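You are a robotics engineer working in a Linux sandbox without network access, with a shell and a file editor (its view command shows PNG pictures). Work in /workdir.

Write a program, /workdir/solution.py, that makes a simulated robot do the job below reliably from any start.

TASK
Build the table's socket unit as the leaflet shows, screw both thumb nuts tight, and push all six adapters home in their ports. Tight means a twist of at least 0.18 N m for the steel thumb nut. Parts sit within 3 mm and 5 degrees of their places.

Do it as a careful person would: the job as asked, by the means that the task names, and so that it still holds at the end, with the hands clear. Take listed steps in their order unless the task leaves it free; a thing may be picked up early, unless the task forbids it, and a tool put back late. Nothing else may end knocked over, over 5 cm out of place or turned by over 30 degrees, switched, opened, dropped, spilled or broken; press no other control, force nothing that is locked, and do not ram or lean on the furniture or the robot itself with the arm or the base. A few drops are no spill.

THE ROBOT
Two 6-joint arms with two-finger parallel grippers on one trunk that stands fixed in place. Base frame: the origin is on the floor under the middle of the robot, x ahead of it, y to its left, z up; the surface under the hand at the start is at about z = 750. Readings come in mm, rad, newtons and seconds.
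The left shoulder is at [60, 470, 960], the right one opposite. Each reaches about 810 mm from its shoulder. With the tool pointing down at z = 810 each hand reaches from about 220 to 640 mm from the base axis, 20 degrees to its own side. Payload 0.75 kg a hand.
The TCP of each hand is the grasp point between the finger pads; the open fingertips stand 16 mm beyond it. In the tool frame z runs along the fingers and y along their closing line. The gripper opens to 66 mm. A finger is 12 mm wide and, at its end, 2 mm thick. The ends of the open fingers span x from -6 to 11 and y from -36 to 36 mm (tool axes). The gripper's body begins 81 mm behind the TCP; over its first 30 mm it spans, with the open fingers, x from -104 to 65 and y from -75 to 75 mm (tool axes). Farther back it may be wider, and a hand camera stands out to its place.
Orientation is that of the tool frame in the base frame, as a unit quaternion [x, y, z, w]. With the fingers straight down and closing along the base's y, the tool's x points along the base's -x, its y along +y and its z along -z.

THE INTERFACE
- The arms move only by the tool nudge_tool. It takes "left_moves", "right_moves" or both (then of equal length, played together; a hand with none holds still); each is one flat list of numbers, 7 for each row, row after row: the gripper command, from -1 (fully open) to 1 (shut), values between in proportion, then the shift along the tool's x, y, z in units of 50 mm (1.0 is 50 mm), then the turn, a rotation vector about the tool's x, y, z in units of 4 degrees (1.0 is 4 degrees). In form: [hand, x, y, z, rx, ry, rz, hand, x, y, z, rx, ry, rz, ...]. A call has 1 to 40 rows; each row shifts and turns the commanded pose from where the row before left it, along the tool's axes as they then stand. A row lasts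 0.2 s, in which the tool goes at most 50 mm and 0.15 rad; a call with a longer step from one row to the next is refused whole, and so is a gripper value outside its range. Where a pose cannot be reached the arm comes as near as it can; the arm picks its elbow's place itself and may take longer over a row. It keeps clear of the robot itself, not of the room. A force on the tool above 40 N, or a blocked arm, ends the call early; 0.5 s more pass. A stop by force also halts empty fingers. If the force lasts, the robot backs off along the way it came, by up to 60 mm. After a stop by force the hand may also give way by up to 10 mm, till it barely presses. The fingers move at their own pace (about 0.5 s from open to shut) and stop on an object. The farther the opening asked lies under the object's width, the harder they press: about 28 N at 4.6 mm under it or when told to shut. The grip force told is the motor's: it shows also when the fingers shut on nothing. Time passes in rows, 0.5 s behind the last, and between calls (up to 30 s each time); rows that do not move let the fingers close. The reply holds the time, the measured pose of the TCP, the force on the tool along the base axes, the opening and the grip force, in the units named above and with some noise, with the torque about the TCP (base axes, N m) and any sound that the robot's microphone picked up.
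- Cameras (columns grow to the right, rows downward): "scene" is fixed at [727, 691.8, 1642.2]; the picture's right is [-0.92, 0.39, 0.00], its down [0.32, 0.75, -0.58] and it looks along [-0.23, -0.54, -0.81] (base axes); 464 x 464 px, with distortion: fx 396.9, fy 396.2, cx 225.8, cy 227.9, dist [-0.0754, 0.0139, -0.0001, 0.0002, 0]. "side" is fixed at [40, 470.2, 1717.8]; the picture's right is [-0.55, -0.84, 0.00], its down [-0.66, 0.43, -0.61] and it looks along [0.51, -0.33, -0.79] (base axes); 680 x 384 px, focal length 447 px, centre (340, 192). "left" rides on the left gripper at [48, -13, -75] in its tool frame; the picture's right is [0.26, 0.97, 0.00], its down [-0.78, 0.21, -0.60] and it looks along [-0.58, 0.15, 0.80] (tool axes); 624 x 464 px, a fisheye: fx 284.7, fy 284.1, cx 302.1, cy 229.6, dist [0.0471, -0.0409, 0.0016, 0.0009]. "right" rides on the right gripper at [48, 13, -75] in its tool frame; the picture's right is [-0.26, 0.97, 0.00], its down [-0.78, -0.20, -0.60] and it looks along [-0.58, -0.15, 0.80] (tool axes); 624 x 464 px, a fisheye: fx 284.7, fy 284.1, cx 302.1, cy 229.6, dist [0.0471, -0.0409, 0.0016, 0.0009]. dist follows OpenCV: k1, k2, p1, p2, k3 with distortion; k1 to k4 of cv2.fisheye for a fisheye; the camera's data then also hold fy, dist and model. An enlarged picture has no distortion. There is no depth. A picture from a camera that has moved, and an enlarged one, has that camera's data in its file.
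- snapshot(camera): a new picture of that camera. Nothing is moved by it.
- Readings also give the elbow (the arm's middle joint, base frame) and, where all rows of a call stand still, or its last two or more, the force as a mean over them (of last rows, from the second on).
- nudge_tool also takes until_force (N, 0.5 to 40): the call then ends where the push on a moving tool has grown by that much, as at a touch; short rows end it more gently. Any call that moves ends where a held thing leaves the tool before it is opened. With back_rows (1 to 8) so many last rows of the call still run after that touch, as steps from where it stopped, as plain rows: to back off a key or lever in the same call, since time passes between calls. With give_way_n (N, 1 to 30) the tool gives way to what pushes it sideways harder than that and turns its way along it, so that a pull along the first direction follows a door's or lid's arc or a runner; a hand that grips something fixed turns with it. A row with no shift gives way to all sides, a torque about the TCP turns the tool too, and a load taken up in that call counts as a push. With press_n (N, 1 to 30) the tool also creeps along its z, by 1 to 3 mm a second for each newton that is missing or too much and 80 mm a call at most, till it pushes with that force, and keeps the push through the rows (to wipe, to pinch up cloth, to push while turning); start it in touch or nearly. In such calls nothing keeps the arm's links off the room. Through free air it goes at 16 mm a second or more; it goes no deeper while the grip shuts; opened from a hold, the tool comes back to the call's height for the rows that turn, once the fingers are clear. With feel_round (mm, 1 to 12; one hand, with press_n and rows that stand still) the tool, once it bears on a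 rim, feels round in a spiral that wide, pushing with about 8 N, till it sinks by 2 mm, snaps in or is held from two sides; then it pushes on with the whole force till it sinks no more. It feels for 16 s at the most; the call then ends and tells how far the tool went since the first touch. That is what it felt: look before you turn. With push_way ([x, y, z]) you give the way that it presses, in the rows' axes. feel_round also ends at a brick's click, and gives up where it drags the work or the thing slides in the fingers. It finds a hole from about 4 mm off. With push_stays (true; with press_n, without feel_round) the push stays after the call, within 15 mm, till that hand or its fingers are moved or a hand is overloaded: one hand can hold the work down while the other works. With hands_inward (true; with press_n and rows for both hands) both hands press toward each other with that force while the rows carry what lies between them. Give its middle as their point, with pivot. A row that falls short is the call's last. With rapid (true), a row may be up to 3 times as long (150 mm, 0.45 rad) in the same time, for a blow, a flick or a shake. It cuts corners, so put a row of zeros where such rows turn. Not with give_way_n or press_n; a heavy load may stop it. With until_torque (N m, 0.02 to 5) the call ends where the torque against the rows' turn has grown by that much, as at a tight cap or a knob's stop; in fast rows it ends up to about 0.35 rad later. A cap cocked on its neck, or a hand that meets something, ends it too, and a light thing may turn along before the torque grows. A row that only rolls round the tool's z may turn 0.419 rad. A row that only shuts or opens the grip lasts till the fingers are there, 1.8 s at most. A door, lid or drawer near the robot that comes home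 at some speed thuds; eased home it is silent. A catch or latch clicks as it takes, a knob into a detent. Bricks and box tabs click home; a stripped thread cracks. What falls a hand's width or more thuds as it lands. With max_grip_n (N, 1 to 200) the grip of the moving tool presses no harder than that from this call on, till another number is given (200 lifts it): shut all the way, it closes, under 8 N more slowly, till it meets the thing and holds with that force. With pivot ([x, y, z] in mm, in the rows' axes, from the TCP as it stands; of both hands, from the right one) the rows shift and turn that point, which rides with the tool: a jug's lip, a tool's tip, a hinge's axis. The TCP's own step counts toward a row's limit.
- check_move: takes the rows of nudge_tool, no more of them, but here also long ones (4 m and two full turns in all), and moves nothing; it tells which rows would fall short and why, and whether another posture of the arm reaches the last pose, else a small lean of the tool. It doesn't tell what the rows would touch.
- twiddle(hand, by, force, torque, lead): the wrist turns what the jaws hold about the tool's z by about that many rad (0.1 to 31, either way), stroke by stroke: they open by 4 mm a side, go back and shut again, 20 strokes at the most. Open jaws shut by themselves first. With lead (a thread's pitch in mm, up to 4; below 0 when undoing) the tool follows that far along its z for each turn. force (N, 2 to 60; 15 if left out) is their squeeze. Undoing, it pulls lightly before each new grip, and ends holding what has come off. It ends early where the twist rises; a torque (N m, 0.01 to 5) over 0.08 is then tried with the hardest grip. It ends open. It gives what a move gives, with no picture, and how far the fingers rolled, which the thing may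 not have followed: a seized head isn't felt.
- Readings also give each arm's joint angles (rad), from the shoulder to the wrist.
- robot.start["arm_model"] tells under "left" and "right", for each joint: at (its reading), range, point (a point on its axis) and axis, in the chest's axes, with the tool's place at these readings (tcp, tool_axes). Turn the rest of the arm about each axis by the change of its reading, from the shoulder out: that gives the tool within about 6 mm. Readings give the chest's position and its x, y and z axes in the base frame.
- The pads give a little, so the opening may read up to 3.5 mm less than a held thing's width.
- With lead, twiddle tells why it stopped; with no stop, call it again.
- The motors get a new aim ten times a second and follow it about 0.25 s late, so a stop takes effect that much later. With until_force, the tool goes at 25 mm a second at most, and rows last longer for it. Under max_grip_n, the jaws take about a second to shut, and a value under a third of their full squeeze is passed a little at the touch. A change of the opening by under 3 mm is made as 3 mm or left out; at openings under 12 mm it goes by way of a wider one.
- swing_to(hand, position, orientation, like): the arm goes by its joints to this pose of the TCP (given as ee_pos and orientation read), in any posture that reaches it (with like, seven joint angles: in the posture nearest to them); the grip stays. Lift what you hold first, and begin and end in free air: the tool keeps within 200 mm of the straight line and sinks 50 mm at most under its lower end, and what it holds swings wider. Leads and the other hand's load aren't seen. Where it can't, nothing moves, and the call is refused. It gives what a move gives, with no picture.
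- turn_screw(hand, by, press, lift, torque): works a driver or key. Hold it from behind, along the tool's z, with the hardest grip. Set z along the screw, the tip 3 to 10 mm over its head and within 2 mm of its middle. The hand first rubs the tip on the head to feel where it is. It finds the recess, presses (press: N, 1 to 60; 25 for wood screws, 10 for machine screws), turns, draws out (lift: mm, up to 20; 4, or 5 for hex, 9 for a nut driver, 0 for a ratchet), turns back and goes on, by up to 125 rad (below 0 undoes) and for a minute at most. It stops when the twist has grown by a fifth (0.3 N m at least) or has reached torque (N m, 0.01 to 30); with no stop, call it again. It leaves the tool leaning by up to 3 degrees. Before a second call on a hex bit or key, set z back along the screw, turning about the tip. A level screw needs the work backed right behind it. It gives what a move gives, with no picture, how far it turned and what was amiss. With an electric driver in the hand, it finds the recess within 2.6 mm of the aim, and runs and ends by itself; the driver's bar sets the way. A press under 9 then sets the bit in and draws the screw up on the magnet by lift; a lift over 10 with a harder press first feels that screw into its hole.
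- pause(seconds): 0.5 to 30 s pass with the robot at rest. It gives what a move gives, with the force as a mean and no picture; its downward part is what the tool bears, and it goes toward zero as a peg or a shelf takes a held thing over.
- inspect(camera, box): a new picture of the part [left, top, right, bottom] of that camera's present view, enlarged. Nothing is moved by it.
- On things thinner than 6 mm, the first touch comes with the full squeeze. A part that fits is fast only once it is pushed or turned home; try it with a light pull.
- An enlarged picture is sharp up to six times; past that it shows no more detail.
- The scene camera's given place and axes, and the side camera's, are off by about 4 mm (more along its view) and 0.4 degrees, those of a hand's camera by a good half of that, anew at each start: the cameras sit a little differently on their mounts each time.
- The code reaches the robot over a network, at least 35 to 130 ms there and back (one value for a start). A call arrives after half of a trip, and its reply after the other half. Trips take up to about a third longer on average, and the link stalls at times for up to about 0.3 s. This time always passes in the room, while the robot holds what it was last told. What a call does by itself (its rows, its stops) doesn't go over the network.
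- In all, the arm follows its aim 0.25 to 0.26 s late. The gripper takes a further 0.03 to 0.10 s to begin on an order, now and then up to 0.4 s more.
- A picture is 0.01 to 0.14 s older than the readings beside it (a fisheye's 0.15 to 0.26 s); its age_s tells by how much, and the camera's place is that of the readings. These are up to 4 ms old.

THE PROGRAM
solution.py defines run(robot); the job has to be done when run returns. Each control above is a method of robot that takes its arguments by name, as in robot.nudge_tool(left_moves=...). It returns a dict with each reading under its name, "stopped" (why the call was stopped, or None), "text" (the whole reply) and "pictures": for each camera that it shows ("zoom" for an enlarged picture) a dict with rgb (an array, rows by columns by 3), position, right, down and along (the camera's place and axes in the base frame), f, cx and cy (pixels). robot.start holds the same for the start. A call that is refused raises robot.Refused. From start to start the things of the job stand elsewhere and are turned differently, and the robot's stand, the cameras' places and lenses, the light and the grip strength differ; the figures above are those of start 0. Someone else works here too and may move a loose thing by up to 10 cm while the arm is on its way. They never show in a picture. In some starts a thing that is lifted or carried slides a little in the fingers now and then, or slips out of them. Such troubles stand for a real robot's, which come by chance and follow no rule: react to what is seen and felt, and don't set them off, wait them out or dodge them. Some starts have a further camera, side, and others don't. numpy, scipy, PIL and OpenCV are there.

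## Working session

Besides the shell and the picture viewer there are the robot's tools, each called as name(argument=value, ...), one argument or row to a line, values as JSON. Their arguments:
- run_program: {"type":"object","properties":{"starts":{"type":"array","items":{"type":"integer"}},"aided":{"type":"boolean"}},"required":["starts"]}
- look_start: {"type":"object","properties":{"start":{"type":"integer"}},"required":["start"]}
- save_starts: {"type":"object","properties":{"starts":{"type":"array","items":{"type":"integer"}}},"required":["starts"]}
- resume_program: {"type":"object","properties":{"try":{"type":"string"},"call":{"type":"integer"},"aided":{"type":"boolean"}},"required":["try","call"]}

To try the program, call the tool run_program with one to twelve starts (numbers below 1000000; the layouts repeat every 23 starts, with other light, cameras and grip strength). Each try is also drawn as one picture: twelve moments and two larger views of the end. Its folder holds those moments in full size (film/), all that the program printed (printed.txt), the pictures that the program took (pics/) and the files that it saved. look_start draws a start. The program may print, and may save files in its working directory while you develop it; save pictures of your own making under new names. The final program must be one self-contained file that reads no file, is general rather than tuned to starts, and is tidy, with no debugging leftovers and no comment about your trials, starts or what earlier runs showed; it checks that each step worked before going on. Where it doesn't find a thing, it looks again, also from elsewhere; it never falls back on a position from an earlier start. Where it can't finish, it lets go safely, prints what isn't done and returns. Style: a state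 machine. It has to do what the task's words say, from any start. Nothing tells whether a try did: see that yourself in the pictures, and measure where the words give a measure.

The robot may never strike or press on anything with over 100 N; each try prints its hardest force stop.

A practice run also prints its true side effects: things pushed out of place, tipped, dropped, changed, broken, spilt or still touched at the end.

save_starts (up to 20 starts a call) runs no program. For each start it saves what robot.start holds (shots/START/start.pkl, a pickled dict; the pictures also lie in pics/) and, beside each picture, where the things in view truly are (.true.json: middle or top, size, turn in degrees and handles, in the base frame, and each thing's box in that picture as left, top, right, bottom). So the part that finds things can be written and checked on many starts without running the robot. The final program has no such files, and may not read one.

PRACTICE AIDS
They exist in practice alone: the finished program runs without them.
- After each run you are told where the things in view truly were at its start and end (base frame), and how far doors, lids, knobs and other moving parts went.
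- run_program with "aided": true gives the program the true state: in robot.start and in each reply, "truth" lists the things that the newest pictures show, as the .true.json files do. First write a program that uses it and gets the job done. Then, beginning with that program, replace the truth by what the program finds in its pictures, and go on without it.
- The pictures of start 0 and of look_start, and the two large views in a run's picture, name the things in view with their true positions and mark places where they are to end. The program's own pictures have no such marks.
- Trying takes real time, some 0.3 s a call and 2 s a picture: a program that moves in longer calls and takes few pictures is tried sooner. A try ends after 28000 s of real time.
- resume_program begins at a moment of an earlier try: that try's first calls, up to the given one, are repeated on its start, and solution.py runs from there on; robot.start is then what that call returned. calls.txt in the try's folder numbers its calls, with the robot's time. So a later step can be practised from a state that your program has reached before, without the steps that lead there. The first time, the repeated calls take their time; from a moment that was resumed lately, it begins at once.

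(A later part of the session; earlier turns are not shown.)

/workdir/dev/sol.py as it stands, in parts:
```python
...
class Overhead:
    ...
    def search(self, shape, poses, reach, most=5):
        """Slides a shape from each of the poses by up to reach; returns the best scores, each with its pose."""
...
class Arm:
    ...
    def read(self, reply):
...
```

View /workdir/v/m.png

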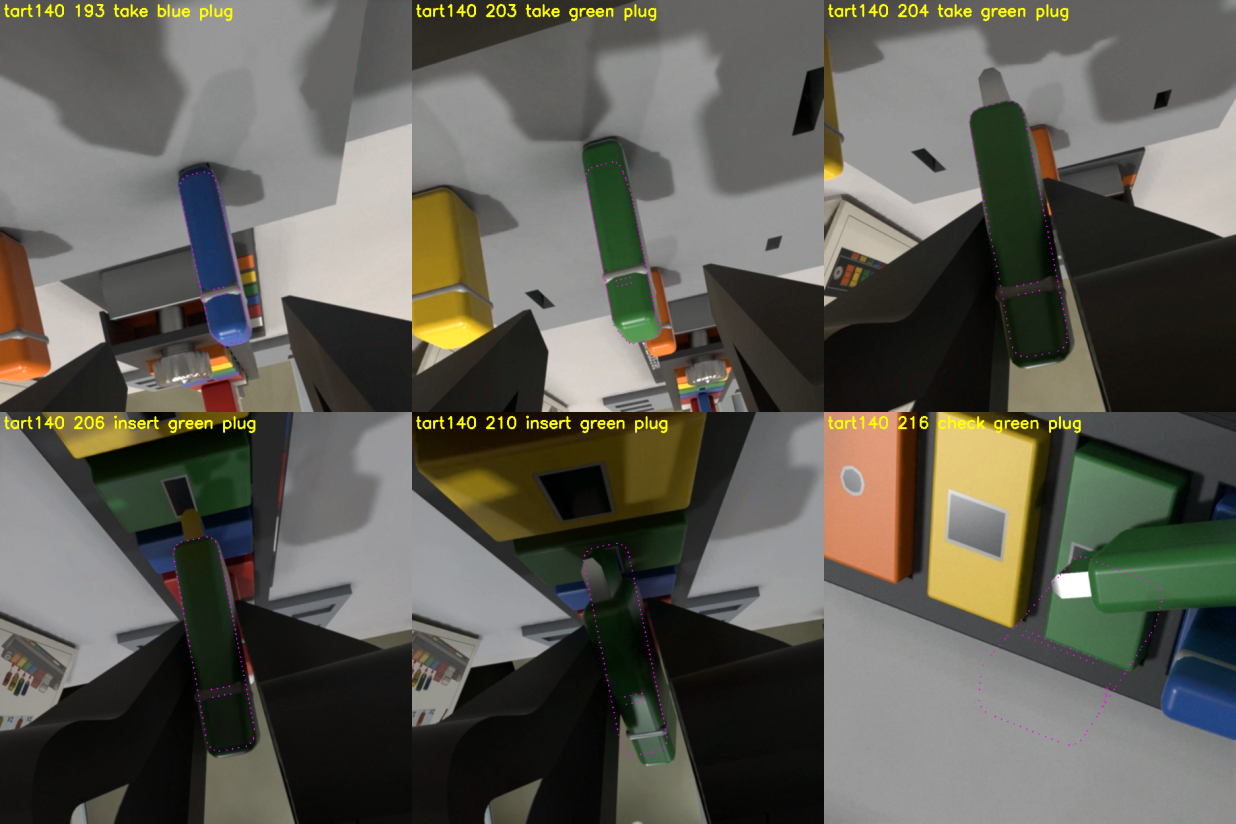

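```bash
cd /workdir && cat src/70_bench.py
```

```text
# ---------------------------------------------------------------- what stands on the table, and moving among it

PARKED = np.array([0.2, -0.3, 1.75, 0.0, 1.5, 0.3])
HOUSING_BOXES = [((-162.4, -44.8, 0), (162.4, 44.8, 3.5)), ((-153.5, -26.2, 0), (153.5, 26.2, RIM))] + [
    ((x - half, -half, 0), (x + half, half, top))
    for x in (-STUD_X, STUD_X) for half, top in ((6.5, COLLAR_TOP), (3.0, STUD_TOP))]
HOUSING_CORNERS = box_corners((-162, -45, 0), (162, 45, RIM))
OWN_BODY = [(np.eye(4), (-300, -330, TABLE_Z), (125, 330, 1300)), (np.eye(4), (-300, -600, TABLE_Z), (180, 600, 835))]
UNSURVEYED = (np.eye(4), (340, -600, TABLE_Z), (900, 600, TABLE_Z + 80))
LOW_THINGS = (np.eye(4), (200, -600, TABLE_Z), (900, 600, TABLE_Z + 38))
BACK_OF_TABLE = (np.eye(4), (660, -330, TABLE_Z), (900, 330, TABLE_Z + 350))
LEAFLET_BOXES = [(shift(y=150) @ turn(X, -rad(15)), (-195, 0, 0), (195, 20, 340)), (np.eye(4), (-195, 150, 0), (195, 345, 5))]


def not_sunk(picture, part, pose):
    """A small part that seems sunk into the table lies nearer to the camera than it looks."""
    sunk, middle = TABLE_Z - apply(pose, part.corners)[:, 2].min(), apply(pose, part.middle)
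    if sunk < 0 or part.kind not in ("nut", "plug") or part.colour in CHARGERS:
        return pose
    return moved(pose, toward(middle, picture.pose[:3, 3], middle[2] + sunk) - middle)


class Trouble(Exception):
    """A step didn't work out and has to be thought over. Its weight tells how much patience it uses up."""

    def __init__(self, text, weight=1):
        super().__init__(text)
        self.weight = weight


class Bench:
    """Knows where things are, and takes the hands and cameras to them."""

    def __init__(self, robot):
        self.rig = Rig(robot)
        self.arms, self.calibration = self.rig.arms, self.rig.calibration
        self.parts, self.trays = all_parts(), all_trays()
        self.housing_shape = housing_shape()
        self.fixtures = [BACK_OF_TABLE]
        self.surveyed, self.housing_seen = False, True

    @property
    def housing(self):
        return self.calibration.housing

    def part(self, colour, kind):
        return next(part for part in self.parts if (part.colour, part.kind) == (colour, kind))

    def lying(self, *skip):
        held = [arm.load for arm in self.arms]
        return [part for part in self.parts if part.pose is not None and part not in skip and part not in held]

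    def fixed_boxes(self):
        return self.fixtures + OWN_BODY + [(self.housing, *box) for box in HOUSING_BOXES if self.housing is not None]

    def known(self, *skip):
        return self.lying(*skip) + [tray for tray in self.trays if tray.pose is not None and tray not in skip]

    def obstacles(self, *skip, more=()):
        boxes = [box for thing in self.known(*skip) for box in thing.placed_boxes()]
        return Obstacles([*self.fixed_boxes(), *boxes, *more] + [UNSURVEYED] * (not self.surveyed))

    def solids(self, *skip):
        """What can hide a part from a camera."""
        return box_solids(self.fixed_boxes(), -0.4) + [planes for thing in self.known(*skip) for planes in thing.solids()]

    @staticmethod
    def hold(arm):
        """The pose of the held part in the tool's axes."""
        return arm.mount @ arm.load_in_view

    def balls(self, arm):
        balls = hand_balls(arm.opening)
        if arm.load is not None:
            own = arm.load.balls
            balls = np.r_[balls, np.c_[apply(self.hold(arm), own[:, :3]), own[:, 3]]]
        return balls

    def travel(self, arm, goal, rest=1):
        """Takes a hand to a pose, or to joint angles, once the other hand is out of the way."""
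        for other in self.arms:
            if other is not arm and np.abs(other.joints - PARKED).max() > 0.2:
                self.swing(other, PARKED, 0)
        self.swing(arm, arm.joints_for(goal) if goal.shape == (4, 4) else goal, rest)

    def swing(self, arm, joints, rest):
        """Goes high over the table where it can. A hand that is hemmed in rises first."""
        if np.isnan(joints).any():
            raise Blocked("a pose is out of reach")
        for _ in range(3):
            for obstacles in (self.obstacles(more=[LOW_THINGS]), self.obstacles()):
                stops = route(arm, arm.joints, joints, obstacles, self.balls(arm))
                if stops is not None:
                    self.rig.follow(arm, [q for a, b in zip(stops, stops[1:]) for q in self.rig.sweep(arm, a, b)], rest)
                    return
            self.rig.glide(arm, moved(arm.tool, (0, 0, 30)), 15)
        raise Blocked("no clear way was found")

    def spots(self, part, aside=False):
        """Poses in which a part can be laid down on the bare table, to be taken anew or to be out of the way."""
        obstacles, hood = self.obstacles(part), part.kind == "hood"
        places = np.array([shift(x, y, TABLE_Z + 8) for x in range(270, 421, 25) for y in range(-300, 301, 25)])
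        reach = balls_filling((-45, -175, -8), (45, 175, 8), 8) if hood else np.array([(0, 0, 0, part.radius + 12)])
        obstacles.table = False
        gaps = obstacles.gaps(places, reach, 30)
        wishes = [(330, 90), (330, -90)] if hood else [(310, 0), (310, 90), (310, -90), (310, 220), (310, -220)]
        if aside:
            wishes = [(330, 130), (330, -130)] if hood else [(300, 300), (300, -300)]
        costs = [np.linalg.norm(places[:, :2, 3] - wish, axis=1) - 4 * gaps + 1e4 * (gaps < 0) for wish in wishes]
        points = {tuple(places[cost.argmin(), :2, 3]) for cost in costs if cost.min() < 5e3}
        faces = part.faces_to_lie_on(next((self.hold(arm) for arm in self.arms if arm.load is part), None))
        yaws = (-90, 90) if hood else range(0, 360, 30)
        return [part.resting(face, x, y, rad(yaw)) for face in faces for x, y in sorted(points)
                for yaw in ((0,) if part.kind == "nut" and face is UPRIGHT else yaws)]

    def neighbours(self, part, pose, reach):
        """The loose parts that lie within reach of a part in this pose, the nearest first."""
        own = Obstacles([(pose, low, high) for low, high in part.boxes], table=False)
        gaps = {other: own.gaps(other.pose, other.balls, reach)[0] for other in self.lying(part) if other.in_housing is None}
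        return sorted((other for other in gaps if gaps[other] < reach), key=gaps.get)

    def fit_housing(self, picture, least=0.6, widely=False):
        """Where the housing lies as this picture sees it; the calibration learns from that."""
        fit = self.fit_housing_at(picture, self.housing, picture.housing_doubt)
        if fit.support < 0.88:
            afresh = self.fit_afresh(picture, widely)
            if afresh.support > max(fit.support + 0.08, 0.8):
                fit = afresh
                if self.surveyed:
                    self.housing_may_have_slid(10.0, 30.0)
        self.housing_seen = fit.support >= least and fit.count >= 40
        if not self.housing_seen:
            return None
        seen = inverse(picture.pose) @ fit.pose
        self.learn_housing(picture, fit)
        return picture.pose @ seen

    def fit_housing_at(self, picture, guess, doubt):
        solids = self.load_solids(picture)
        for part in self.lying():
            pose = part.pose if part.in_housing is None else guess @ part.in_housing
            solids += [planes_in(pose, planes) for planes in part.shape.solids]
        return fit_shape(picture, self.housing_shape, guess, doubt, solids)

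    def fit_afresh(self, picture, widely=False):
        """Fits the housing by its row of labels; widely, also by its outline, anywhere near where it was."""
        fits = [self.fit_housing_at(picture, guess, spread(guess, (5, 5, 4), (8, 8, 25))) for guess in label_rows(picture, TABLE_Z)]
        if widely:
            view = Overhead(picture, apply(self.housing, (0, 0, LABEL_Z)), 240, 1.6, self.load_solids(picture))
            poses = [self.housing @ turn(Z, rad(angle)) for angle in np.arange(-12, 13, 1.0)]
            fits += [self.fit_housing_at(picture, guess, spread(guess, (0.7, 0.7, 1.0), 2.0))
                     for _, guess in view.search(housing_shape(bays=False), poses, 40, 4)]
        return max([NO_FIT] + [fit for fit in fits if fit.count > 110], key=lambda fit: fit.support)

    def housing_may_have_slid(self, degrees, mm):
        self.calibration.restart(self.housing, degrees, mm)

    def learn_housing(self, picture, fit):
        self.calibration.add(picture, fit)
        for part in self.parts:
            if part.in_housing is not None:
                part.pose = self.housing @ part.in_housing

    def fit_part(self, picture, part, poses, reach, degrees=(1.0, 1.0, 4.0), depth=3.0, most=3, fine=False):
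        """The best fit of a part that lies within reach of one of the poses, which share their middle."""
        solids, middle = self.solids(part), apply(poses[0], part.middle)
        view = Overhead(picture, middle, 1.6 * part.radius + reach, part.radius / (80 if fine else 36), solids)
        fits = [NO_FIT._replace(pose=poses[0])]
        for _, pose in view.search(part.shape, poses, reach, most):
            middle = apply(pose, part.middle)
            ray = np.r_[0, 0, 0, depth * unit(middle - picture.pose[:3, 3])]
            doubt = spread(shift(*middle), degrees, 0.03 * part.radius) + np.outer(ray, ray)
            fits.append(fit_shape(picture, part.shape, pose, doubt, solids, tries=16))
        return max(fits, key=lambda fit: fit.support)

    def fit_askew(self, picture, part, level_fit):
        """Lets a fit tilt and rise, as a part does that fell onto something. That has to make it much better."""
        best = fit = level_fit
        for _ in range(3):
            ray = np.r_[0, 0, 0, 8 * unit(apply(fit.pose, part.middle) - picture.pose[:3, 3])]
            doubt = spread(fit.pose @ shift(*part.middle), (6.0, 3.0, 1.0) if part.kind == "hood" else 8.0, 2.5)
            fit = fit_shape(picture, part.shape, fit.pose, doubt + np.outer(ray, ray), self.solids(part))
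            if fit.support > max(best.support, level_fit.support + 0.06) and fit.count > 0.7 * level_fit.count:
                best = fit
        return best

    def look_again(self, arm, part):
        """Fits a part near where it was, from where the hand is. Tells whether it is there."""
        angles, good, least = ((0, -2, 2), 0.82, 0.72) if part.kind == "hood" else ((0, -10, 10), 0.65, 0.5)
        poses, best = [part.turned(part.pose, Z, rad(angle)) for angle in angles], NO_FIT
        for reach in (14, 35):
            corners = part.middle + (1 + reach / part.radius) * (part.corners - part.middle)
            picture = self.rig.picture(arm, apply(part.pose, corners))
            fit = self.fit_part(picture, part, poses, reach)
            if part.dropped and 0.45 < fit.support < 0.88:
                fit = self.fit_askew(picture, part, fit)
            if fit.support > best.support + 0.08 and (reach < 20 or fit.support > good):
                best = fit
            if best.support > good:
                break
        if best.support > least:
            spin = rotvec(inverse(part.pose) @ best.pose)[2] if part.kind == "nut" else 0.0
            part.pose = not_sunk(picture, part, best.pose @ turn(Z, -spin))
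        return best.support > least

    def fit_load(self, picture, others=()):
        """Fits the held part: at first as if it had hardly moved in the fingers, at last as if it had slid or swung.

        A fit that strays from the hold as it was taken has to be the better by a handicap."""
        arm, part, solids = picture.arm, picture.arm.load, self.solids()
        pads, latest = picture.pose @ inverse(arm.mount) @ shift(z=PAD), picture.pose @ arm.load_in_view
        taken = [picture.pose @ guess for guess in (arm.first_in_view, *others)]
        ribs_show = part.kind == "hood" and latest[2, 3] > TABLE_Z + 35
        near = [latest] * (arm.load_in_view is not arm.first_in_view) + [latest @ shift(x=mm) for mm in (-6, -3, 3, 6) if ribs_show]
        ways = [way - (way @ pads[:3, 1]) * pads[:3, 1] for way in (-Z, pads[:3, 2])]
        slid = [moved(pads @ turn(Y, rad(angle)) @ inverse(pads) @ latest, step) for angle in (0, -15, 15, -30, 30)
                for step in (0 * Z, *(mm * way for way in ways for mm in (6, 13)))]
        tight, loose = spread(pads, (0.7, 2.0, 0.7), (1.5, 0.8, 1.5)), spread(pads, (3.0, 12.0, 3.0), (4.0, 1.0, 4.0))
        caution = 0.08 if part.kind == "plug" and part.colour not in CHARGERS else 0.01
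        score, best, strayed = -1.0, NO_FIT, False
        for guesses, doubt, handicap, enough in ((taken, tight, 0.0, 1.0), (near, tight, caution, 0.72),
                                                 ([latest], loose, caution + 0.1, 0.62), (slid, loose / 3, caution + 0.2, 0.0)):
            for guess in guesses:
                fit = fit_shape(picture, part.shape, guess, doubt, solids, widest=90)
                if fit.support - handicap > score and fit.count >= 0.6 * best.count:
                    score, best, strayed = fit.support - handicap, fit, guess is not taken[0] and guess is not latest or doubt is not tight
            if score > enough:
                break
        if best.support > 0.45:
            arm.load_in_view = inverse(picture.pose) @ best.pose
            if strayed:
                arm.first_in_view = arm.load_in_view
        return best

    @staticmethod
    def load_solids(picture):
        arm = picture.arm
        return [] if arm.load is None else [planes_in(picture.pose @ arm.load_in_view, planes) for planes in arm.load.shape.solids]
```

```bash
cd /workdir && cat > /tmp/s.py <<'E'
import glob,re
for f in sorted(glob.glob('/workdir/runs/04[1]*/log.txt')+glob.glob('/workdir/runs/038*/log.txt')):
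    L=open(f).read().split('\n'); out=[]
    for i,l in enumerate(L):
        m=re.search(r'TAKE (blue|green|yellow|orange) plug (\w+) (w\d+ \S+)',l)
        if not m: continue
        mv=ch=''
        for k in L[i+1:i+14]:
            a=re.search(r'#(\d+) \w+ plug sup (\S+) n \d+ moved \[([^\]]*)\]',k)
            if a and not ch: mv=f"#{a[1]} {a[2][1:]} [{' '.join(str(round(float(x))) for x in a[3].split())}]"
            a=re.search(r'load sup (\S+) n \d+ change \[([^\]]*)\]',k)
            if a and not ch: ch=f"{a[1][1:]} [{' '.join(str(round(float(x))) for x in a[2].split())}]"
        out.append(f"{m[1][0]} {m[3].split()[1].split('>')[0]} {mv} {ch}")
    print(f.split('/')[-2][-3:],' | '.join(out))
E
python3 /tmp/s.py; cat dev/tr.py | head -150; cat dev/h5.py
```

```text
117 b 55L #197 .87 [-1 -1 3] .76 [0 1 0] | g 45L #206 .66 [-1 -1 0] .65 [-1 0 0] | y 35L #216 .95 [0 0 1] .90 [0 1 0] | o 30L #225 .89 [-2 0 1] .87 [0 1 0]
118 b 25L #190 .88 [-1 2 1] .67 [-1 -1 0] | g 20L #201 .79 [-3 0 0] .52 [-1 -1 0] | y 15L #214 .97 [-4 -1 0] .82 [-1 -1 0] | o 15L #223 .94 [-1 1 1] .78 [-1 -1 0]
119 b 15L #321 .87 [-1 0 1] .70 [-2 -1 0] | g 15L #330 .80 [-1 1 1] .70 [-2 0 0] | y 15L~7 #339 .94 [-1 1 1] .82 [-2 0 0] | o 15L #348 .94 [1 0 0] .81 [-2 -1 0]
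120 b 30L #199 .85 [-2 0 0] .84 [1 1 0] | g 20L #208 .79 [-3 0 0] .83 [0 1 0] | y 15L #217 .95 [-4 -1 -1] .92 [0 1 0] | o 15L #226 .96 [-2 1 1] .86 [0 1 0]
121 b 25L #196 .88 [-1 1 1] .76 [0 -1 0] | g 20L #205 .77 [-1 0 1] .70 [0 -1 0] | y 15L #216 .95 [-3 0 0] .86 [0 -1 0] | o 15L #225 .93 [-4 1 1] .86 [0 -1 0]
123 b 25L #186 .95 [-3 -1 1] .83 [1 0 0] | g 20L #195 .96 [-4 0 1] .86 [1 0 0] | y 15L #204 .96 [-5 -2 2] .91 [0 0 0] | o 15L #213 .96 [-6 -2 1] .84 [1 0 0]
124 b 15L #197 .87 [0 3 0] .91 [-1 1 -1] | g 14L #206 .86 [-2 2 -1] .85 [-1 1 0] | y 10L #215 .96 [-3 0 1] .90 [-1 1 0] | o 10L #224 .97 [-1 2 1] .87 [-1 1 0]
125 
126 b 30L #194 .79 [0 1 1] .84 [0 1 -1] | g 20L #203 .84 [1 2 1] .87 [0 1 0] | y 15L #212 .96 [-3 -1 1] .89 [0 1 0] | o 15L #221 .92 [-1 0 0] .86 [0 1 -1]
127 b 55L #182 .73 [0 4 1] .83 [0 1 -4]
128 b 30L #198 .86 [0 0 3] .67 [-1 0 0] | g 25L #208 .77 [-1 1 1] .67 [0 0 0] | y 15L #217 .93 [-1 1 1] .87 [0 0 0] | o 15L #226 .91 [-4 1 1] .86 [-1 0 -1]
129 b 50L #204 .95 [-2 1 0] .87 [-1 -1 0] | b 35H #211 .95 [0 1 -2]  | b 0H #212 .91 [0 -2 -1] .77 [2 0 -3] | b 25L #218 .94 [1 -1 1] .88 [0 0 -1] | g 56L #227 .91 [-1 0 -1] .87 [-2 -1 0] | g 40H #230 .92 [0 -7 -1] .79 [1 0 -3] | y 50L #241 .94 [-2 -1 0] .81 [0 -1 -1] | y 30H #244 .97 [1 -2 0] .86 [0 0 1] | o 45L #253 .95 [-3 -1 0] .83 [-1 -1 -1]
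130 b 15L #227 .90 [0 2 0] .91 [1 0 0] | g 15L #236 .85 [-2 2 1] .76 [0 0 0] | y 15L #245 .95 [-2 1 1] .90 [0 0 0] | o 15L #254 .94 [-6 1 0] .81 [0 0 0]
131 b 30L #207 .88 [-2 1 2] .82 [0 1 0] | g 25L #216 .94 [-4 -1 1] .78 [0 1 0] | y 15L #225 .95 [-5 0 1] .90 [1 1 0] | o 15L #234 .97 [-4 0 1] .88 [0 1 0]
132 b 25L #201 .89 [-1 -2 2] .63 [-1 -1 0] | g 20L #214 .80 [-1 -2 1] .61 [-1 -1 0] | y 16L #225 .96 [-1 -1 1] .83 [-1 -1 0] | o 15L #234 .95 [-1 -2 1] .79 [-1 -1 0]
133 b 25L #211 .89 [-1 -1 2] .66 [0 -1 1] | g 20L #222 .79 [-1 0 0] .60 [0 -1 1] | y 15L #233 .95 [-5 -1 0] .85 [-1 -1 1] | o 15L #242 .95 [-5 -1 1] .85 [-1 -1 0]
134 b 30L #181 .89 [-2 0 2] .58 [-1 -1 1] | g 20L #194 .78 [-2 1 1] .63 [0 -1 0] | y 15L #205 .91 [-3 1 1] .83 [0 -1 0] | o 15L #214 .92 [-4 0 2] .75 [0 -1 0]
135 b 20L #321 .92 [0 1 2] .84 [1 1 -1] | g 15L #330 .90 [-1 -1 1] .78 [1 1 0] | y 15L #341 .95 [-2 -1 1] .91 [0 1 -1] | o 15L #350 .95 [0 1 1] .90 [0 1 0]
136 b 30L #211 .83 [0 -1 2] .87 [-1 1 0] | g 25L #220 .76 [-1 0 1] .70 [-1 1 -1] | y 15L #229 .96 [1 1 0] .93 [-1 1 -1] | o 15L #238 .97 [0 0 0] .84 [-1 0 0]
137 b 25L #207 .90 [0 1 1] .81 [-1 0 0] | g 20L #216 .72 [-2 0 0] .71 [0 0 0] | y 15L #227 .95 [-3 -1 1] .86 [0 0 0] | o 15L #236 .94 [0 1 0] .77 [-1 -1 0]
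138 b 40L #191 .88 [-1 0 1] .75 [-2 0 0] | g 30L #201 .83 [0 0 1] .68 [-1 0 0] | y 25L #212 .94 [-1 0 1] .91 [-1 0 0] | o 20L #221 .93 [-1 0 1] .84 [-1 0 0]
139 
140 b 55L #193 .81 [-1 5 0] .63 [2 -1 -3] | g 45L #203 .78 [1 15 -4] .68 [6 -1 -9]
141 b 30L #184 .87 [-1 3 1] .68 [-2 0 0] | g 20L #195 .86 [-1 0 0] .66 [-1 0 0] | y 15L #206 .96 [-2 -1 1] .87 [-2 0 0] | o 15L #215 .93 [-1 3 1] .84 [-1 0 0]
"tracing harness round the real program"
from world import *
import functools,copy
def deg(T): return np.degrees(rotvec(T))
def txt(r): return ' | '.join(l for l in r['text'].split('\n') if l and not any(l.startswith(k) for k in('left_','right_','chest','time_s','stops so far','left joints','right joints')))[:150]
def now(): return '%6.1f'%G.get('t',0)
def relseat(b,arm):
    if arm.load is None: return ''
    W=arm.tool@b.hold(arm); S=G.get('seat')
    if S is None or norm(S[:2,3]-W[:2,3])>25: return 'at '+str(W[:3,3].round())
    return 'rel '+fp(inverse(S)@W)
def tru(b,part,pose=None):
    spy=G['spy']; pose=part.pose if pose is None else pose
    if not getattr(spy,'things',None) or pose is None: return ''
    lo,hi=part.corners.min(0),part.corners.max(0); c=apply(pose,(lo+hi)/2)
    t=min(spy.things,key=lambda t:norm(np.subtract(t['centre'],c))); return f"TRUE {t['name']} {t['centre']} y{t['yaw']} t{t['tilt']}"
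def wrap_(cls,name,after):
    f=getattr(cls,name); f=getattr(f,'__wrapped__',f)
    @functools.wraps(f)
    def g(s,*a,**k):
        r=f(s,*a,**k); after(s,r,*a,**k); return r
    setattr(cls,name,g)
def addfit(picture,shape,pose):
    if getattr(picture,'kept',None) is not None and pose is not None: G['pics'][picture.kept].fits.append((shape,pose))
def trunut(): return ''
def install():
    def on_call(s,r,control,**k):
        G['t']=r.get('time_s') or G.get('t',0); x=txt(r) if control not in('snapshot','inspect') else ''
        if x and G.get('verbose',1): print(now(),'      !',control,x)
    wrap_(Rig,'call',on_call)
    def on_pic(s,P,arm,*a,**k):
        j=G.get('job'); keep(P,f"{j.state} {j.part.name if j.part else ''}" if j else ''); P.kept=len(G['pics'])-1; Q=G['pics'][-1]; Q.fits=[]; Q.arm.load=Q.arm.grasp=None
        Q.rgb=cv2.imencode('.jpg',Q.rgb,[1,95])[1]
    wrap_(Rig,'picture',on_pic)
    B=lambda:G['job'].hands
    def on_part(s,f,P,part,poses,*a,**k):
        addfit(P,part.name,f.pose); print(now(),f'    #{P.kept} {part.name} sup {f.support:.2f} n {f.count} moved',f.pose[:3,3]-poses[0][:3,3],deg(f.pose@inverse(poses[0])).round(1),tru(s,part,f.pose))
    wrap_(Bench,'fit_part',on_part)
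    def on_askew(s,f,P,part,old):
        if f is not old: addfit(P,part.name,f.pose); print(now(),f'    #{P.kept} askew sup {f.support:.2f} n {f.count} at',apply(f.pose,part.middle).round(),'tilt %.0f'%np.degrees(np.arccos(f.pose[2,2].clip(-1,1))),tru(s,part,f.pose))
    wrap_(Bench,'fit_askew',on_askew)
    f0=getattr(Bench.fit_load,'__wrapped__',Bench.fit_load)
    def fit_load(s,P,*a,**k):
        arm=P.arm; old=s.hold(arm); f=f0(s,P,*a,**k); d=shift(z=-PAD)@arm.mount@inverse(P.pose)@f.pose@inverse(old)@shift(z=PAD); addfit(P,arm.load.name,f.pose)
        print(now(),f'    #{P.kept} load sup {f.support:.2f} n {f.count} change',fp(d),'w %.1f'%arm.opening,tru(s,arm.load,f.pose)); return f
    fit_load.__wrapped__=f0; Bench.fit_load=fit_load
    def on_h(s,H,P,*a,**k):
        addfit(P,'housing',H); print(now(),f'    #{P.kept} housing',None if H is None else fp(inverse(s.housing)@H))
    wrap_(Bench,'fit_housing',on_h)
    def on_ident(s,r,arm,spot,parts): print(now(),'  identify',parts[0].tone,spot[:2],'->',[r.name,r.centre.round(),round(np.degrees(np.arccos(r.pose[2,2].clip(-1,1)))),tru(s,r)] if r else [])
    wrap_(Lookout,'identify',on_ident)
    wrap_(Lookout,'go_near',lambda s,r,part:print(now(),'  near',part.name))
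    wrap_(Lookout,'search_view',lambda s,r,arm,most:print(now(),'  view',arm.name,(arm.tool@arm.mount)[:3,3].round(),'missing',[p.name for p in s.missing()]))
    def on_seat(s,S,arm,*a,**k): G['seat']=S; print(now(),'    seat',relseat(s,arm))
    wrap_(Hands,'sight_seat',on_seat)
    def on_glide(s,r,arm,goal,speed=30,*a,**k):
        if speed<=6: print(now(),'    crept',(arm.tool[:3,3]-goal[:3,3]).round(1),deg(arm.tool@inverse(goal)).round(1),relseat(B(),arm))
    wrap_(Rig,'glide',on_glide)
    wrap_(Rig,'press',lambda s,r,arm,goal,n,*a,**k:print(now(),f'    press {n}',relseat(B(),arm),'F',arm.force.round()))
    wrap_(Rig,'feel',lambda s,r,arm,*a,**k:print(now(),'    feel',relseat(B(),arm),'F',arm.force.round()))
    def on_open(s,r,arm,o):
        if o==0: print(now(),f'    shut {arm.opening} {arm.squeeze}')
    wrap_(Rig,'set_opening',on_open)
    def on_wind(s,r,arm,start,path,*a,**k):
        d=arm.tool@inverse(arm.pose_at(path[-1])); print(now(),'    stroke',len(path),'err',(arm.tool[:3,3]-arm.pose_at(path[-1])[:3,3]).round(1),'lag %.1f'%deg(d)[2],'tw %.0f'%(100*twist_felt(arm)),'w',arm.opening,'F',arm.force.round(),trunut())
    wrap_(Rig,'wind',on_wind)
    wrap_(Fitter,'stroke_for',lambda s,r,nut:print(now(),'  strokes',r[0].name,len(r[1]),'tilt %.0f'%np.degrees(np.arccos(-r[1][0,2,2])),'z %.1f'%r[1][0,2,3]))
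    wrap_(Fitter,'pull_tight',lambda s,r,arm,tools,fr:print(now(),'  PULL %.0f friction %.0f'%(100*r,100*fr)))
    wrap_(Hands,'height_in_seat',lambda s,r,P,part,seat,most:(addfit(P,part.name,None if r is None else moved(seat,r*Z)),print(now(),f'    #{P.kept} height',None if r is None else round(r,1),tru(s,part,seat))))
    wrap_(Hands,'is_in_place',lambda s,r,arm,part:r or print(now(),'  NOT IN PLACE',part.name))
def sdesc(st):
    T=st.goal@st.grasp.pose; S=st.source@st.grasp.pose; sl=lambda T:f"{np.degrees(np.arccos(-T[2,2].clip(-1,1))):.0f}{'H' if T[2,0]>0 else 'L'}"
    p=st.part; tw=np.degrees(norm(rotvec(inverse(p.pose)@st.source))) if G['job'].state=='take' else 0
    return f"{'' if p is G['job'].part else 'ASIDE '+p.name+' '}{st.arm.name} w{st.grasp.width:.0f} {sl(S)}{f'~{tw:.0f}' if tw>1 else ''}>{sl(T)} to {st.goal[:2,3].round()}"
def drive(job,spy,stop=lambda job:False):
    os.makedirs('ck',exist_ok=True); G['job']=job; G['spy']=job.hands.rig.robot=spy; install()
    while job.state!='end' and not stop(job):
        if job.state in('choose','put_away','insert','tighten','find','review','press_home'):
            os.makedirs('ck',exist_ok=True); pickle.dump(job,open(f'ck/{spy.n:04d}.pkl','wb'))
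        if job.state not in('plan','choose'): print(now(),f'[{spy.n}] {job.state.upper()}',job.part.name if job.part else '',sdesc(job.step) if job.state in('take','insert','lay_down') else '')
        try: job.state=getattr(job,job.state)()
        except (Trouble,Blocked,np.linalg.LinAlgError) as t: print(now(),'  TROUBLE',t); job.state=job.note(t)
    pickle.dump(job,open(f'ck/{spy.n:04d}.pkl','wb')); print(now(),f'[{spy.n}] stop',job.state)
def report(b,i):
    T=truth_list(i); E=[]
    for p in b.parts:
        if p.pose is None: print('R MISSING',p.name); continue
        lo,hi=p.corners.min(0),p.corners.max(0); c=apply(p.pose,(lo+hi)/2); t=min(T,key=lambda t:norm(c-t['centre']))
        E.append((p,t,c-t['centre'],np.degrees(np.arccos(p.pose[2,2].clip(-1,1)))))
    m=np.median([e[2] for e in E],0); print('R shift',m.round(1),'odd:',*[f"{p.name}={t['name']} {(e-m).round()} t{tl:.0f}/{t['tilt']};" for p,t,e,tl in E if norm(e-m)>6 or abs(tl-t['tilt'])>4 or (p.kind=='module')!=('module' in t['name'])])
    print('trays',[None if t.pose is None else fp(t.pose) for t in b.trays],'housing',fp(b.housing))
def reload_job(run,n):
    job=pickle.load(open(f'/workdir/runs/{run}/ck/{n:04d}.pkl','rb')); b=job.hands; b.housing_shape=housing_shape()
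    for p,q in zip(b.parts,all_parts()):
        for k,v in q.__dict__.items():
            if k not in p.__dict__ or k in('shape','grasps','boxes','corners','middle','balls','radius','pieces','seats','port_shape'): p.__dict__[k]=v
    job.__dict__.setdefault('tries',0); b.__dict__.setdefault('housing_seen',True)
    for a in b.arms:
        if 'first_in_view' not in a.__dict__: a.first_in_view=a.load_in_view
    return job
"offline recognise of all identify pictures after a call: h5.py run ck colour kind [most]"
from tr import *
import time,re
run=sys.argv[1]; L=loadpics(run); job=reload_job(run,int(sys.argv[2])); b=job.hands; part=b.part(sys.argv[3],sys.argv[4]); part.pose=None; part.dropped=True
for a in b.arms: a.load=None
lines=open(f'/workdir/runs/{run}/log.txt').read().split('\n'); k0=min(j for j,l in enumerate(lines) if f'[{sys.argv[2]}] FIND' in l); n=0
for k in range(k0,len(lines)):
    if 'identify '+part.tone in lines[k]:
        i=int(re.search(r'#(\d+)',lines[k-1]).group(1)); spot=np.r_[[float(x) for x in re.search(r'\[([^\]]*)\]',lines[k]).group(1).split()],751.]
        t=time.time(); P=L[i]; p,f=b.recognise(P,spot,[part]); pl=''
        if p:
            p.pose=f.pose; job.part=p; st=job.carries(p,None); pl=st and len(st); p.pose=None
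        print(i,spot[:2].round(),b.height_of_things(spot,P.pose[:3,3]),p and (round(f.support,2),f.count,apply(f.pose,p.middle).round().tolist(),float(np.degrees(np.arccos(f.pose[2,2])).round())),'plan',pl,'%.1fs'%(time.time()-t),lines[k-1][lines[k-1].find('TRUE'):],flush=True); n+=1
        if n>=(int(sys.argv[5]) if sys.argv[5:] else 6): break
```

```bash
cd /workdir && cat src/30_vision.py | sed -n 1,200p
```

```text
# ---------------------------------------------------------------- pictures and edge fitting

class Picture:
    """One picture with its lens. Colours are scaled so that the table top is about (1, 1, 1)."""

    def __init__(self, data, table_colour=None):
        self.f, self.fy = data["f"], data.get("fy", data["f"])
        self.centre = np.array([data["cx"], data["cy"]], float)
        self.lens, self.dist = data.get("model"), data.get("dist")
        axes = np.c_[data["right"], data["down"], data["along"]]
        self.told_pose = frame(Rotation.from_matrix(axes).as_matrix(), data["position"])
        self.pose = self.told_pose
        self.doubt = spread(self.pose, 0.4, 5.0)
        self.blockers = []
        rgb = np.asarray(data["rgb"], np.float32)
        self.table_colour = self._grey(rgb) if table_colour is None else table_colour
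        self.rgb = cv2.GaussianBlur(rgb, (0, 0), 0.6) / self.table_colour
        self.size = np.array(rgb.shape[1::-1])

    @staticmethod
    def _grey(rgb):
        pixels = rgb[::4, ::4].reshape(-1, 3)
        top = pixels.max(1)
        pixels = pixels[(top - pixels.min(1) < 0.22 * top) & (top > 0.55 * np.percentile(top, 97))]
        return np.median(pixels, axis=0).astype(np.float32) if len(pixels) > 50 else np.float32([140] * 3)

    def project(self, points):
        """Pixels of points given in the camera's axes."""
        xy, z = points[..., :2], points[..., 2:]
        if self.lens == "fisheye":
            radius = np.linalg.norm(xy, axis=-1, keepdims=True) + 1e-9
            angle = np.arctan2(radius, z)
            flat = xy / radius * angle * np.polyval([*self.dist[::-1], 1], angle ** 2)
        else:
            flat = xy / np.maximum(z, 1e-3)
            if self.lens:
                flat = flat * np.polyval([*self.dist[1::-1], 1], np.minimum((flat ** 2).sum(-1, keepdims=True), 1))
        return self.centre + flat * (self.f, self.fy)

    def pixels(self, points):
        return self.project(apply(inverse(self.pose), points))

    def rays(self, pixels):
        """Directions of pixels, in the room's axes."""
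        flat = (np.asarray(pixels, float) - self.centre) / (self.f, self.fy)
        bent = np.linalg.norm(flat, axis=-1, keepdims=True) + 1e-9
        true = bent
        if self.lens:
            terms = [*(self.dist[::-1] if self.lens == "fisheye" else self.dist[1::-1]), 1]
            for _ in range(8):
                true = bent / np.polyval(terms, true ** 2)
        angle = true if self.lens == "fisheye" else np.arctan(true)
        return np.concatenate([flat / bent * np.sin(angle), np.cos(angle)], -1) @ self.pose[:3, :3].T

    def on_level(self, pixels, z):
        """Where pixels meet the level z."""
        rays, eye = self.rays(pixels), self.pose[:3, 3]
        return eye + rays * (z - eye[2]) / np.minimum(rays[..., 2:], -0.02)

    def inside(self, pixels, margin=3):
        ok = ((pixels > margin) & (pixels < self.size - 1 - margin)).all(-1)
        if self.lens == "fisheye":
            ok &= np.linalg.norm(pixels - self.centre, axis=-1) < 1.07 * self.f
        return ok

    def shows(self, points, solids=()):
        """Which points of the room lie in the picture with nothing known before them."""
        local = apply(inverse(self.pose), points)
        return ((local[:, 2] > 5) & self.inside(self.project(local))
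                & ~hidden(np.zeros(3), local, self.blockers) & ~hidden(self.pose[:3, 3], points, solids))

    def colours(self, pixels):
        grid = np.asarray(pixels, np.float32)
        flat = grid.reshape(-1, grid.shape[-2], 2)
        return cv2.remap(self.rgb, flat, None, cv2.INTER_LINEAR,
                         borderMode=cv2.BORDER_REPLICATE).reshape(*grid.shape[:-1], 3)


def hue_and_depth(rgb):
    """Hue in degrees, and how deep the colour is (0 for grey)."""
    shape = rgb.shape[:-1]
    hsv = cv2.cvtColor(np.ascontiguousarray(rgb, np.float32).reshape(1, -1, 3), cv2.COLOR_RGB2HSV)[0]
    return hsv[:, 0].reshape(shape), (hsv[:, 1] * hsv[:, 2] / (hsv[:, 2] + 0.08)).reshape(shape)


def likeness(hue, depth, colour):
    """From 0 to 1: how well a hue and depth fit one of the parts' colours."""
    width = 14 if colour in ("red", "orange", "yellow") else 32
    off = np.abs((hue - HUES[colour] + 180) % 360 - 180)
    return np.clip((width - off) / (0.35 * width), 0, 1) * np.clip((depth - 0.14) / 0.14, 0, 1)


def edge_candidates(picture, pixels, normals, tints, creases, window, scale, count=4):
    """Steps in colour along each normal: their offsets in pixels, and their strengths from 0 to 1.

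    scale is in pixels a millimetre. A part's colour is also looked for behind the gleam on its edge."""
    step, deep = 0.5 if window < 6 else 1.0, np.clip(0.8 * scale, 2, 9)
    rim = round(deep / step)
    reach = step * np.arange(-np.ceil((window + 1) / step) - rim, np.ceil((window + 1) / step) + rim + 1)
    line = pixels[:, None] + reach[None, :, None] * normals[:, None]
    side = normals[:, None, ::-1] * (1.3, -1.3)
    profile = (picture.colours(line - side) + picture.colours(line) + picture.colours(line + side)) / 3

    def beside(values, offset):
        """The values that lie so many pixels outward from each candidate."""
        first = rim + round(offset / step)
        return values[:, first:first + len(reach) - 2 * rim]

    change = np.linalg.norm(beside(profile, 1) - beside(profile, -1), axis=2)
    contrast = change / (0.035 + 0.06 * beside(profile, 0).mean(2))
    strength = contrast ** 2 / (1 + contrast ** 2)
    hue, depth = hue_and_depth(profile)
    for index in np.unique(tints):
        rows, tint = tints == index, TINTS[index]
        if tint in HUES:
            like = likeness(hue[rows], depth[rows], tint)
            inner = np.maximum(beside(like, -2), 0.7 * beside(like, -deep))
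            outer = np.maximum(beside(like, 2), beside(like, deep))
            strength[rows] *= 0.02 + inner * np.where(creases[rows, None], 0.7 * outer, 1 - 0.65 * outer)
        elif tint != "any":
            rises = beside(profile[rows], 2).sum(2) > beside(profile[rows], -2).sum(2)
            strength[rows] *= np.where(creases[rows, None] | (rises == (tint == "dark")), 1, 0.1)
    left, mid, right = change[:, :-2], change[:, 1:-1], change[:, 2:]
    strength = np.where((mid > left) & (mid >= right), strength[:, 1:-1], 0)
    offsets = reach[rim + 1:-rim - 1] + 0.5 * step * (left - right) / np.minimum(left - 2 * mid + right, -1e-6)
    best = np.argsort(-strength, axis=1)[:, :count]
    return np.take_along_axis(offsets, best, 1), np.take_along_axis(strength, best, 1)


Fit = namedtuple("Fit", "pose doubt support count evidence")
Fit.__doc__ = """A fitted pose and its covariance, the share of the edges in view that were found,
their number, and the information that the picture alone gives."""
NO_FIT = Fit(None, None, 0.0, 0, None)
EDGE_NOISE = 1.5


def uncrowded(pixels, cell=5):
    """Picks one of the pixels in each small square of the picture."""
    picked = np.zeros(len(pixels), bool)
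    picked[np.unique(pixels // cell @ (1, 1000), return_index=True)[1]] = True
    return picked


def fit_shape(picture, shape, pose, doubt, solids=(), tries=40, widest=45.0):
    """Moves a shape from a guessed pose in the room till its edges lie on the picture's.

    doubt is the covariance of the guess against the camera; solids may hide parts of the shape."""
    to_camera = inverse(picture.pose)
    first = local = to_camera @ pose
    columns = np.linalg.cholesky(carried(to_camera, doubt) + np.diag([1e-12] * 3 + [1e-8] * 3))
    blockers = picture.blockers + [planes_in(to_camera, planes) for planes in solids]
    random = np.random.default_rng(0)
    z, window = np.zeros(6), None
    for stage in range(6):
        eye = inverse(local)[:3, 3]
        points, along, out, tints, creases = shape.seen_from(eye)
        spots = apply(local, points)
        pixels = picture.project(spots)
        keep = (spots[:, 2] > 5) & picture.inside(pixels)
        keep[keep] = uncrowded(pixels[keep])
        keep[keep] = ~hidden(eye, points[keep], shape.own_solids)
        keep[keep] = ~hidden(np.zeros(3), spots[keep], blockers)
        if keep.sum() < 8:
            return Fit(pose, doubt, 0.0, 0, np.zeros((6, 6)))
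        spots, pixels, tints, creases = spots[keep], pixels[keep], tints[keep], creases[keep]
        slope = np.stack([picture.project(spots + 0.01 * axis) - pixels for axis in (X, Y, Z)], -1) / 0.01
        way, outward = (np.einsum("nij,nj->ni", slope, v[keep] @ local[:3, :3].T) for v in (along, out))
        normals = unit(way[:, ::-1] * (1, -1))
        normals *= np.where((normals * outward).sum(1) < 0, -1, 1)[:, None]
        pull = np.einsum("ni,nij->nj", normals, slope)
        plain = np.c_[np.cross(spots, pull), pull]
        rows = plain @ columns
        if window is None:
            window = float(np.clip(2.2 * np.percentile(np.linalg.norm(rows, axis=1), 70), 3.0, widest))
        scale = picture.f / np.median(np.linalg.norm(spots, axis=1))
        offsets, strengths = edge_candidates(picture, pixels, normals, tints, creases, window, scale)
        starts = np.zeros((1, 6))
        if window > 5 and stage < 2:
            share = 1.0 if stage == 0 else window / (2.2 * np.percentile(np.linalg.norm(rows, axis=1), 70))
            starts = np.r_[starts, random.normal(size=(tries, 6)) * min(share, 1.0)]
        step, weights = settle_edges(rows, offsets, strengths, z, starts, window, np.clip(0.15 * scale, 0.8, 1.3))
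        z = z + step
        local = small_move(columns @ z) @ first
        if window <= 3.0 and stage > 0 and np.abs(rows @ step).max() < 1.0:
            break
        window = max(3.0, window / 2.5)
    information = (rows.T * weights) @ rows / EDGE_NOISE ** 2
    left = columns @ np.linalg.inv(information + np.eye(6)) @ columns.T
    back = adjoint(to_camera)
    evidence = back.T @ ((plain.T * weights) @ plain) @ back / EDGE_NOISE ** 2
    return Fit(picture.pose @ local, carried(picture.pose, left), float(weights.mean()), len(weights), evidence)


def settle_edges(rows, offsets, strengths, z, starts, window, finest):
    """From several starts, the step that lays most edge points on candidates, and each point's weight."""
    steps = starts.copy()
    products = (rows[:, :, None] * rows[:, None, :]).reshape(len(rows), 36)
    blur = max(window / 3.5, finest)
    last = max(window / 12, finest)
    while True:
```

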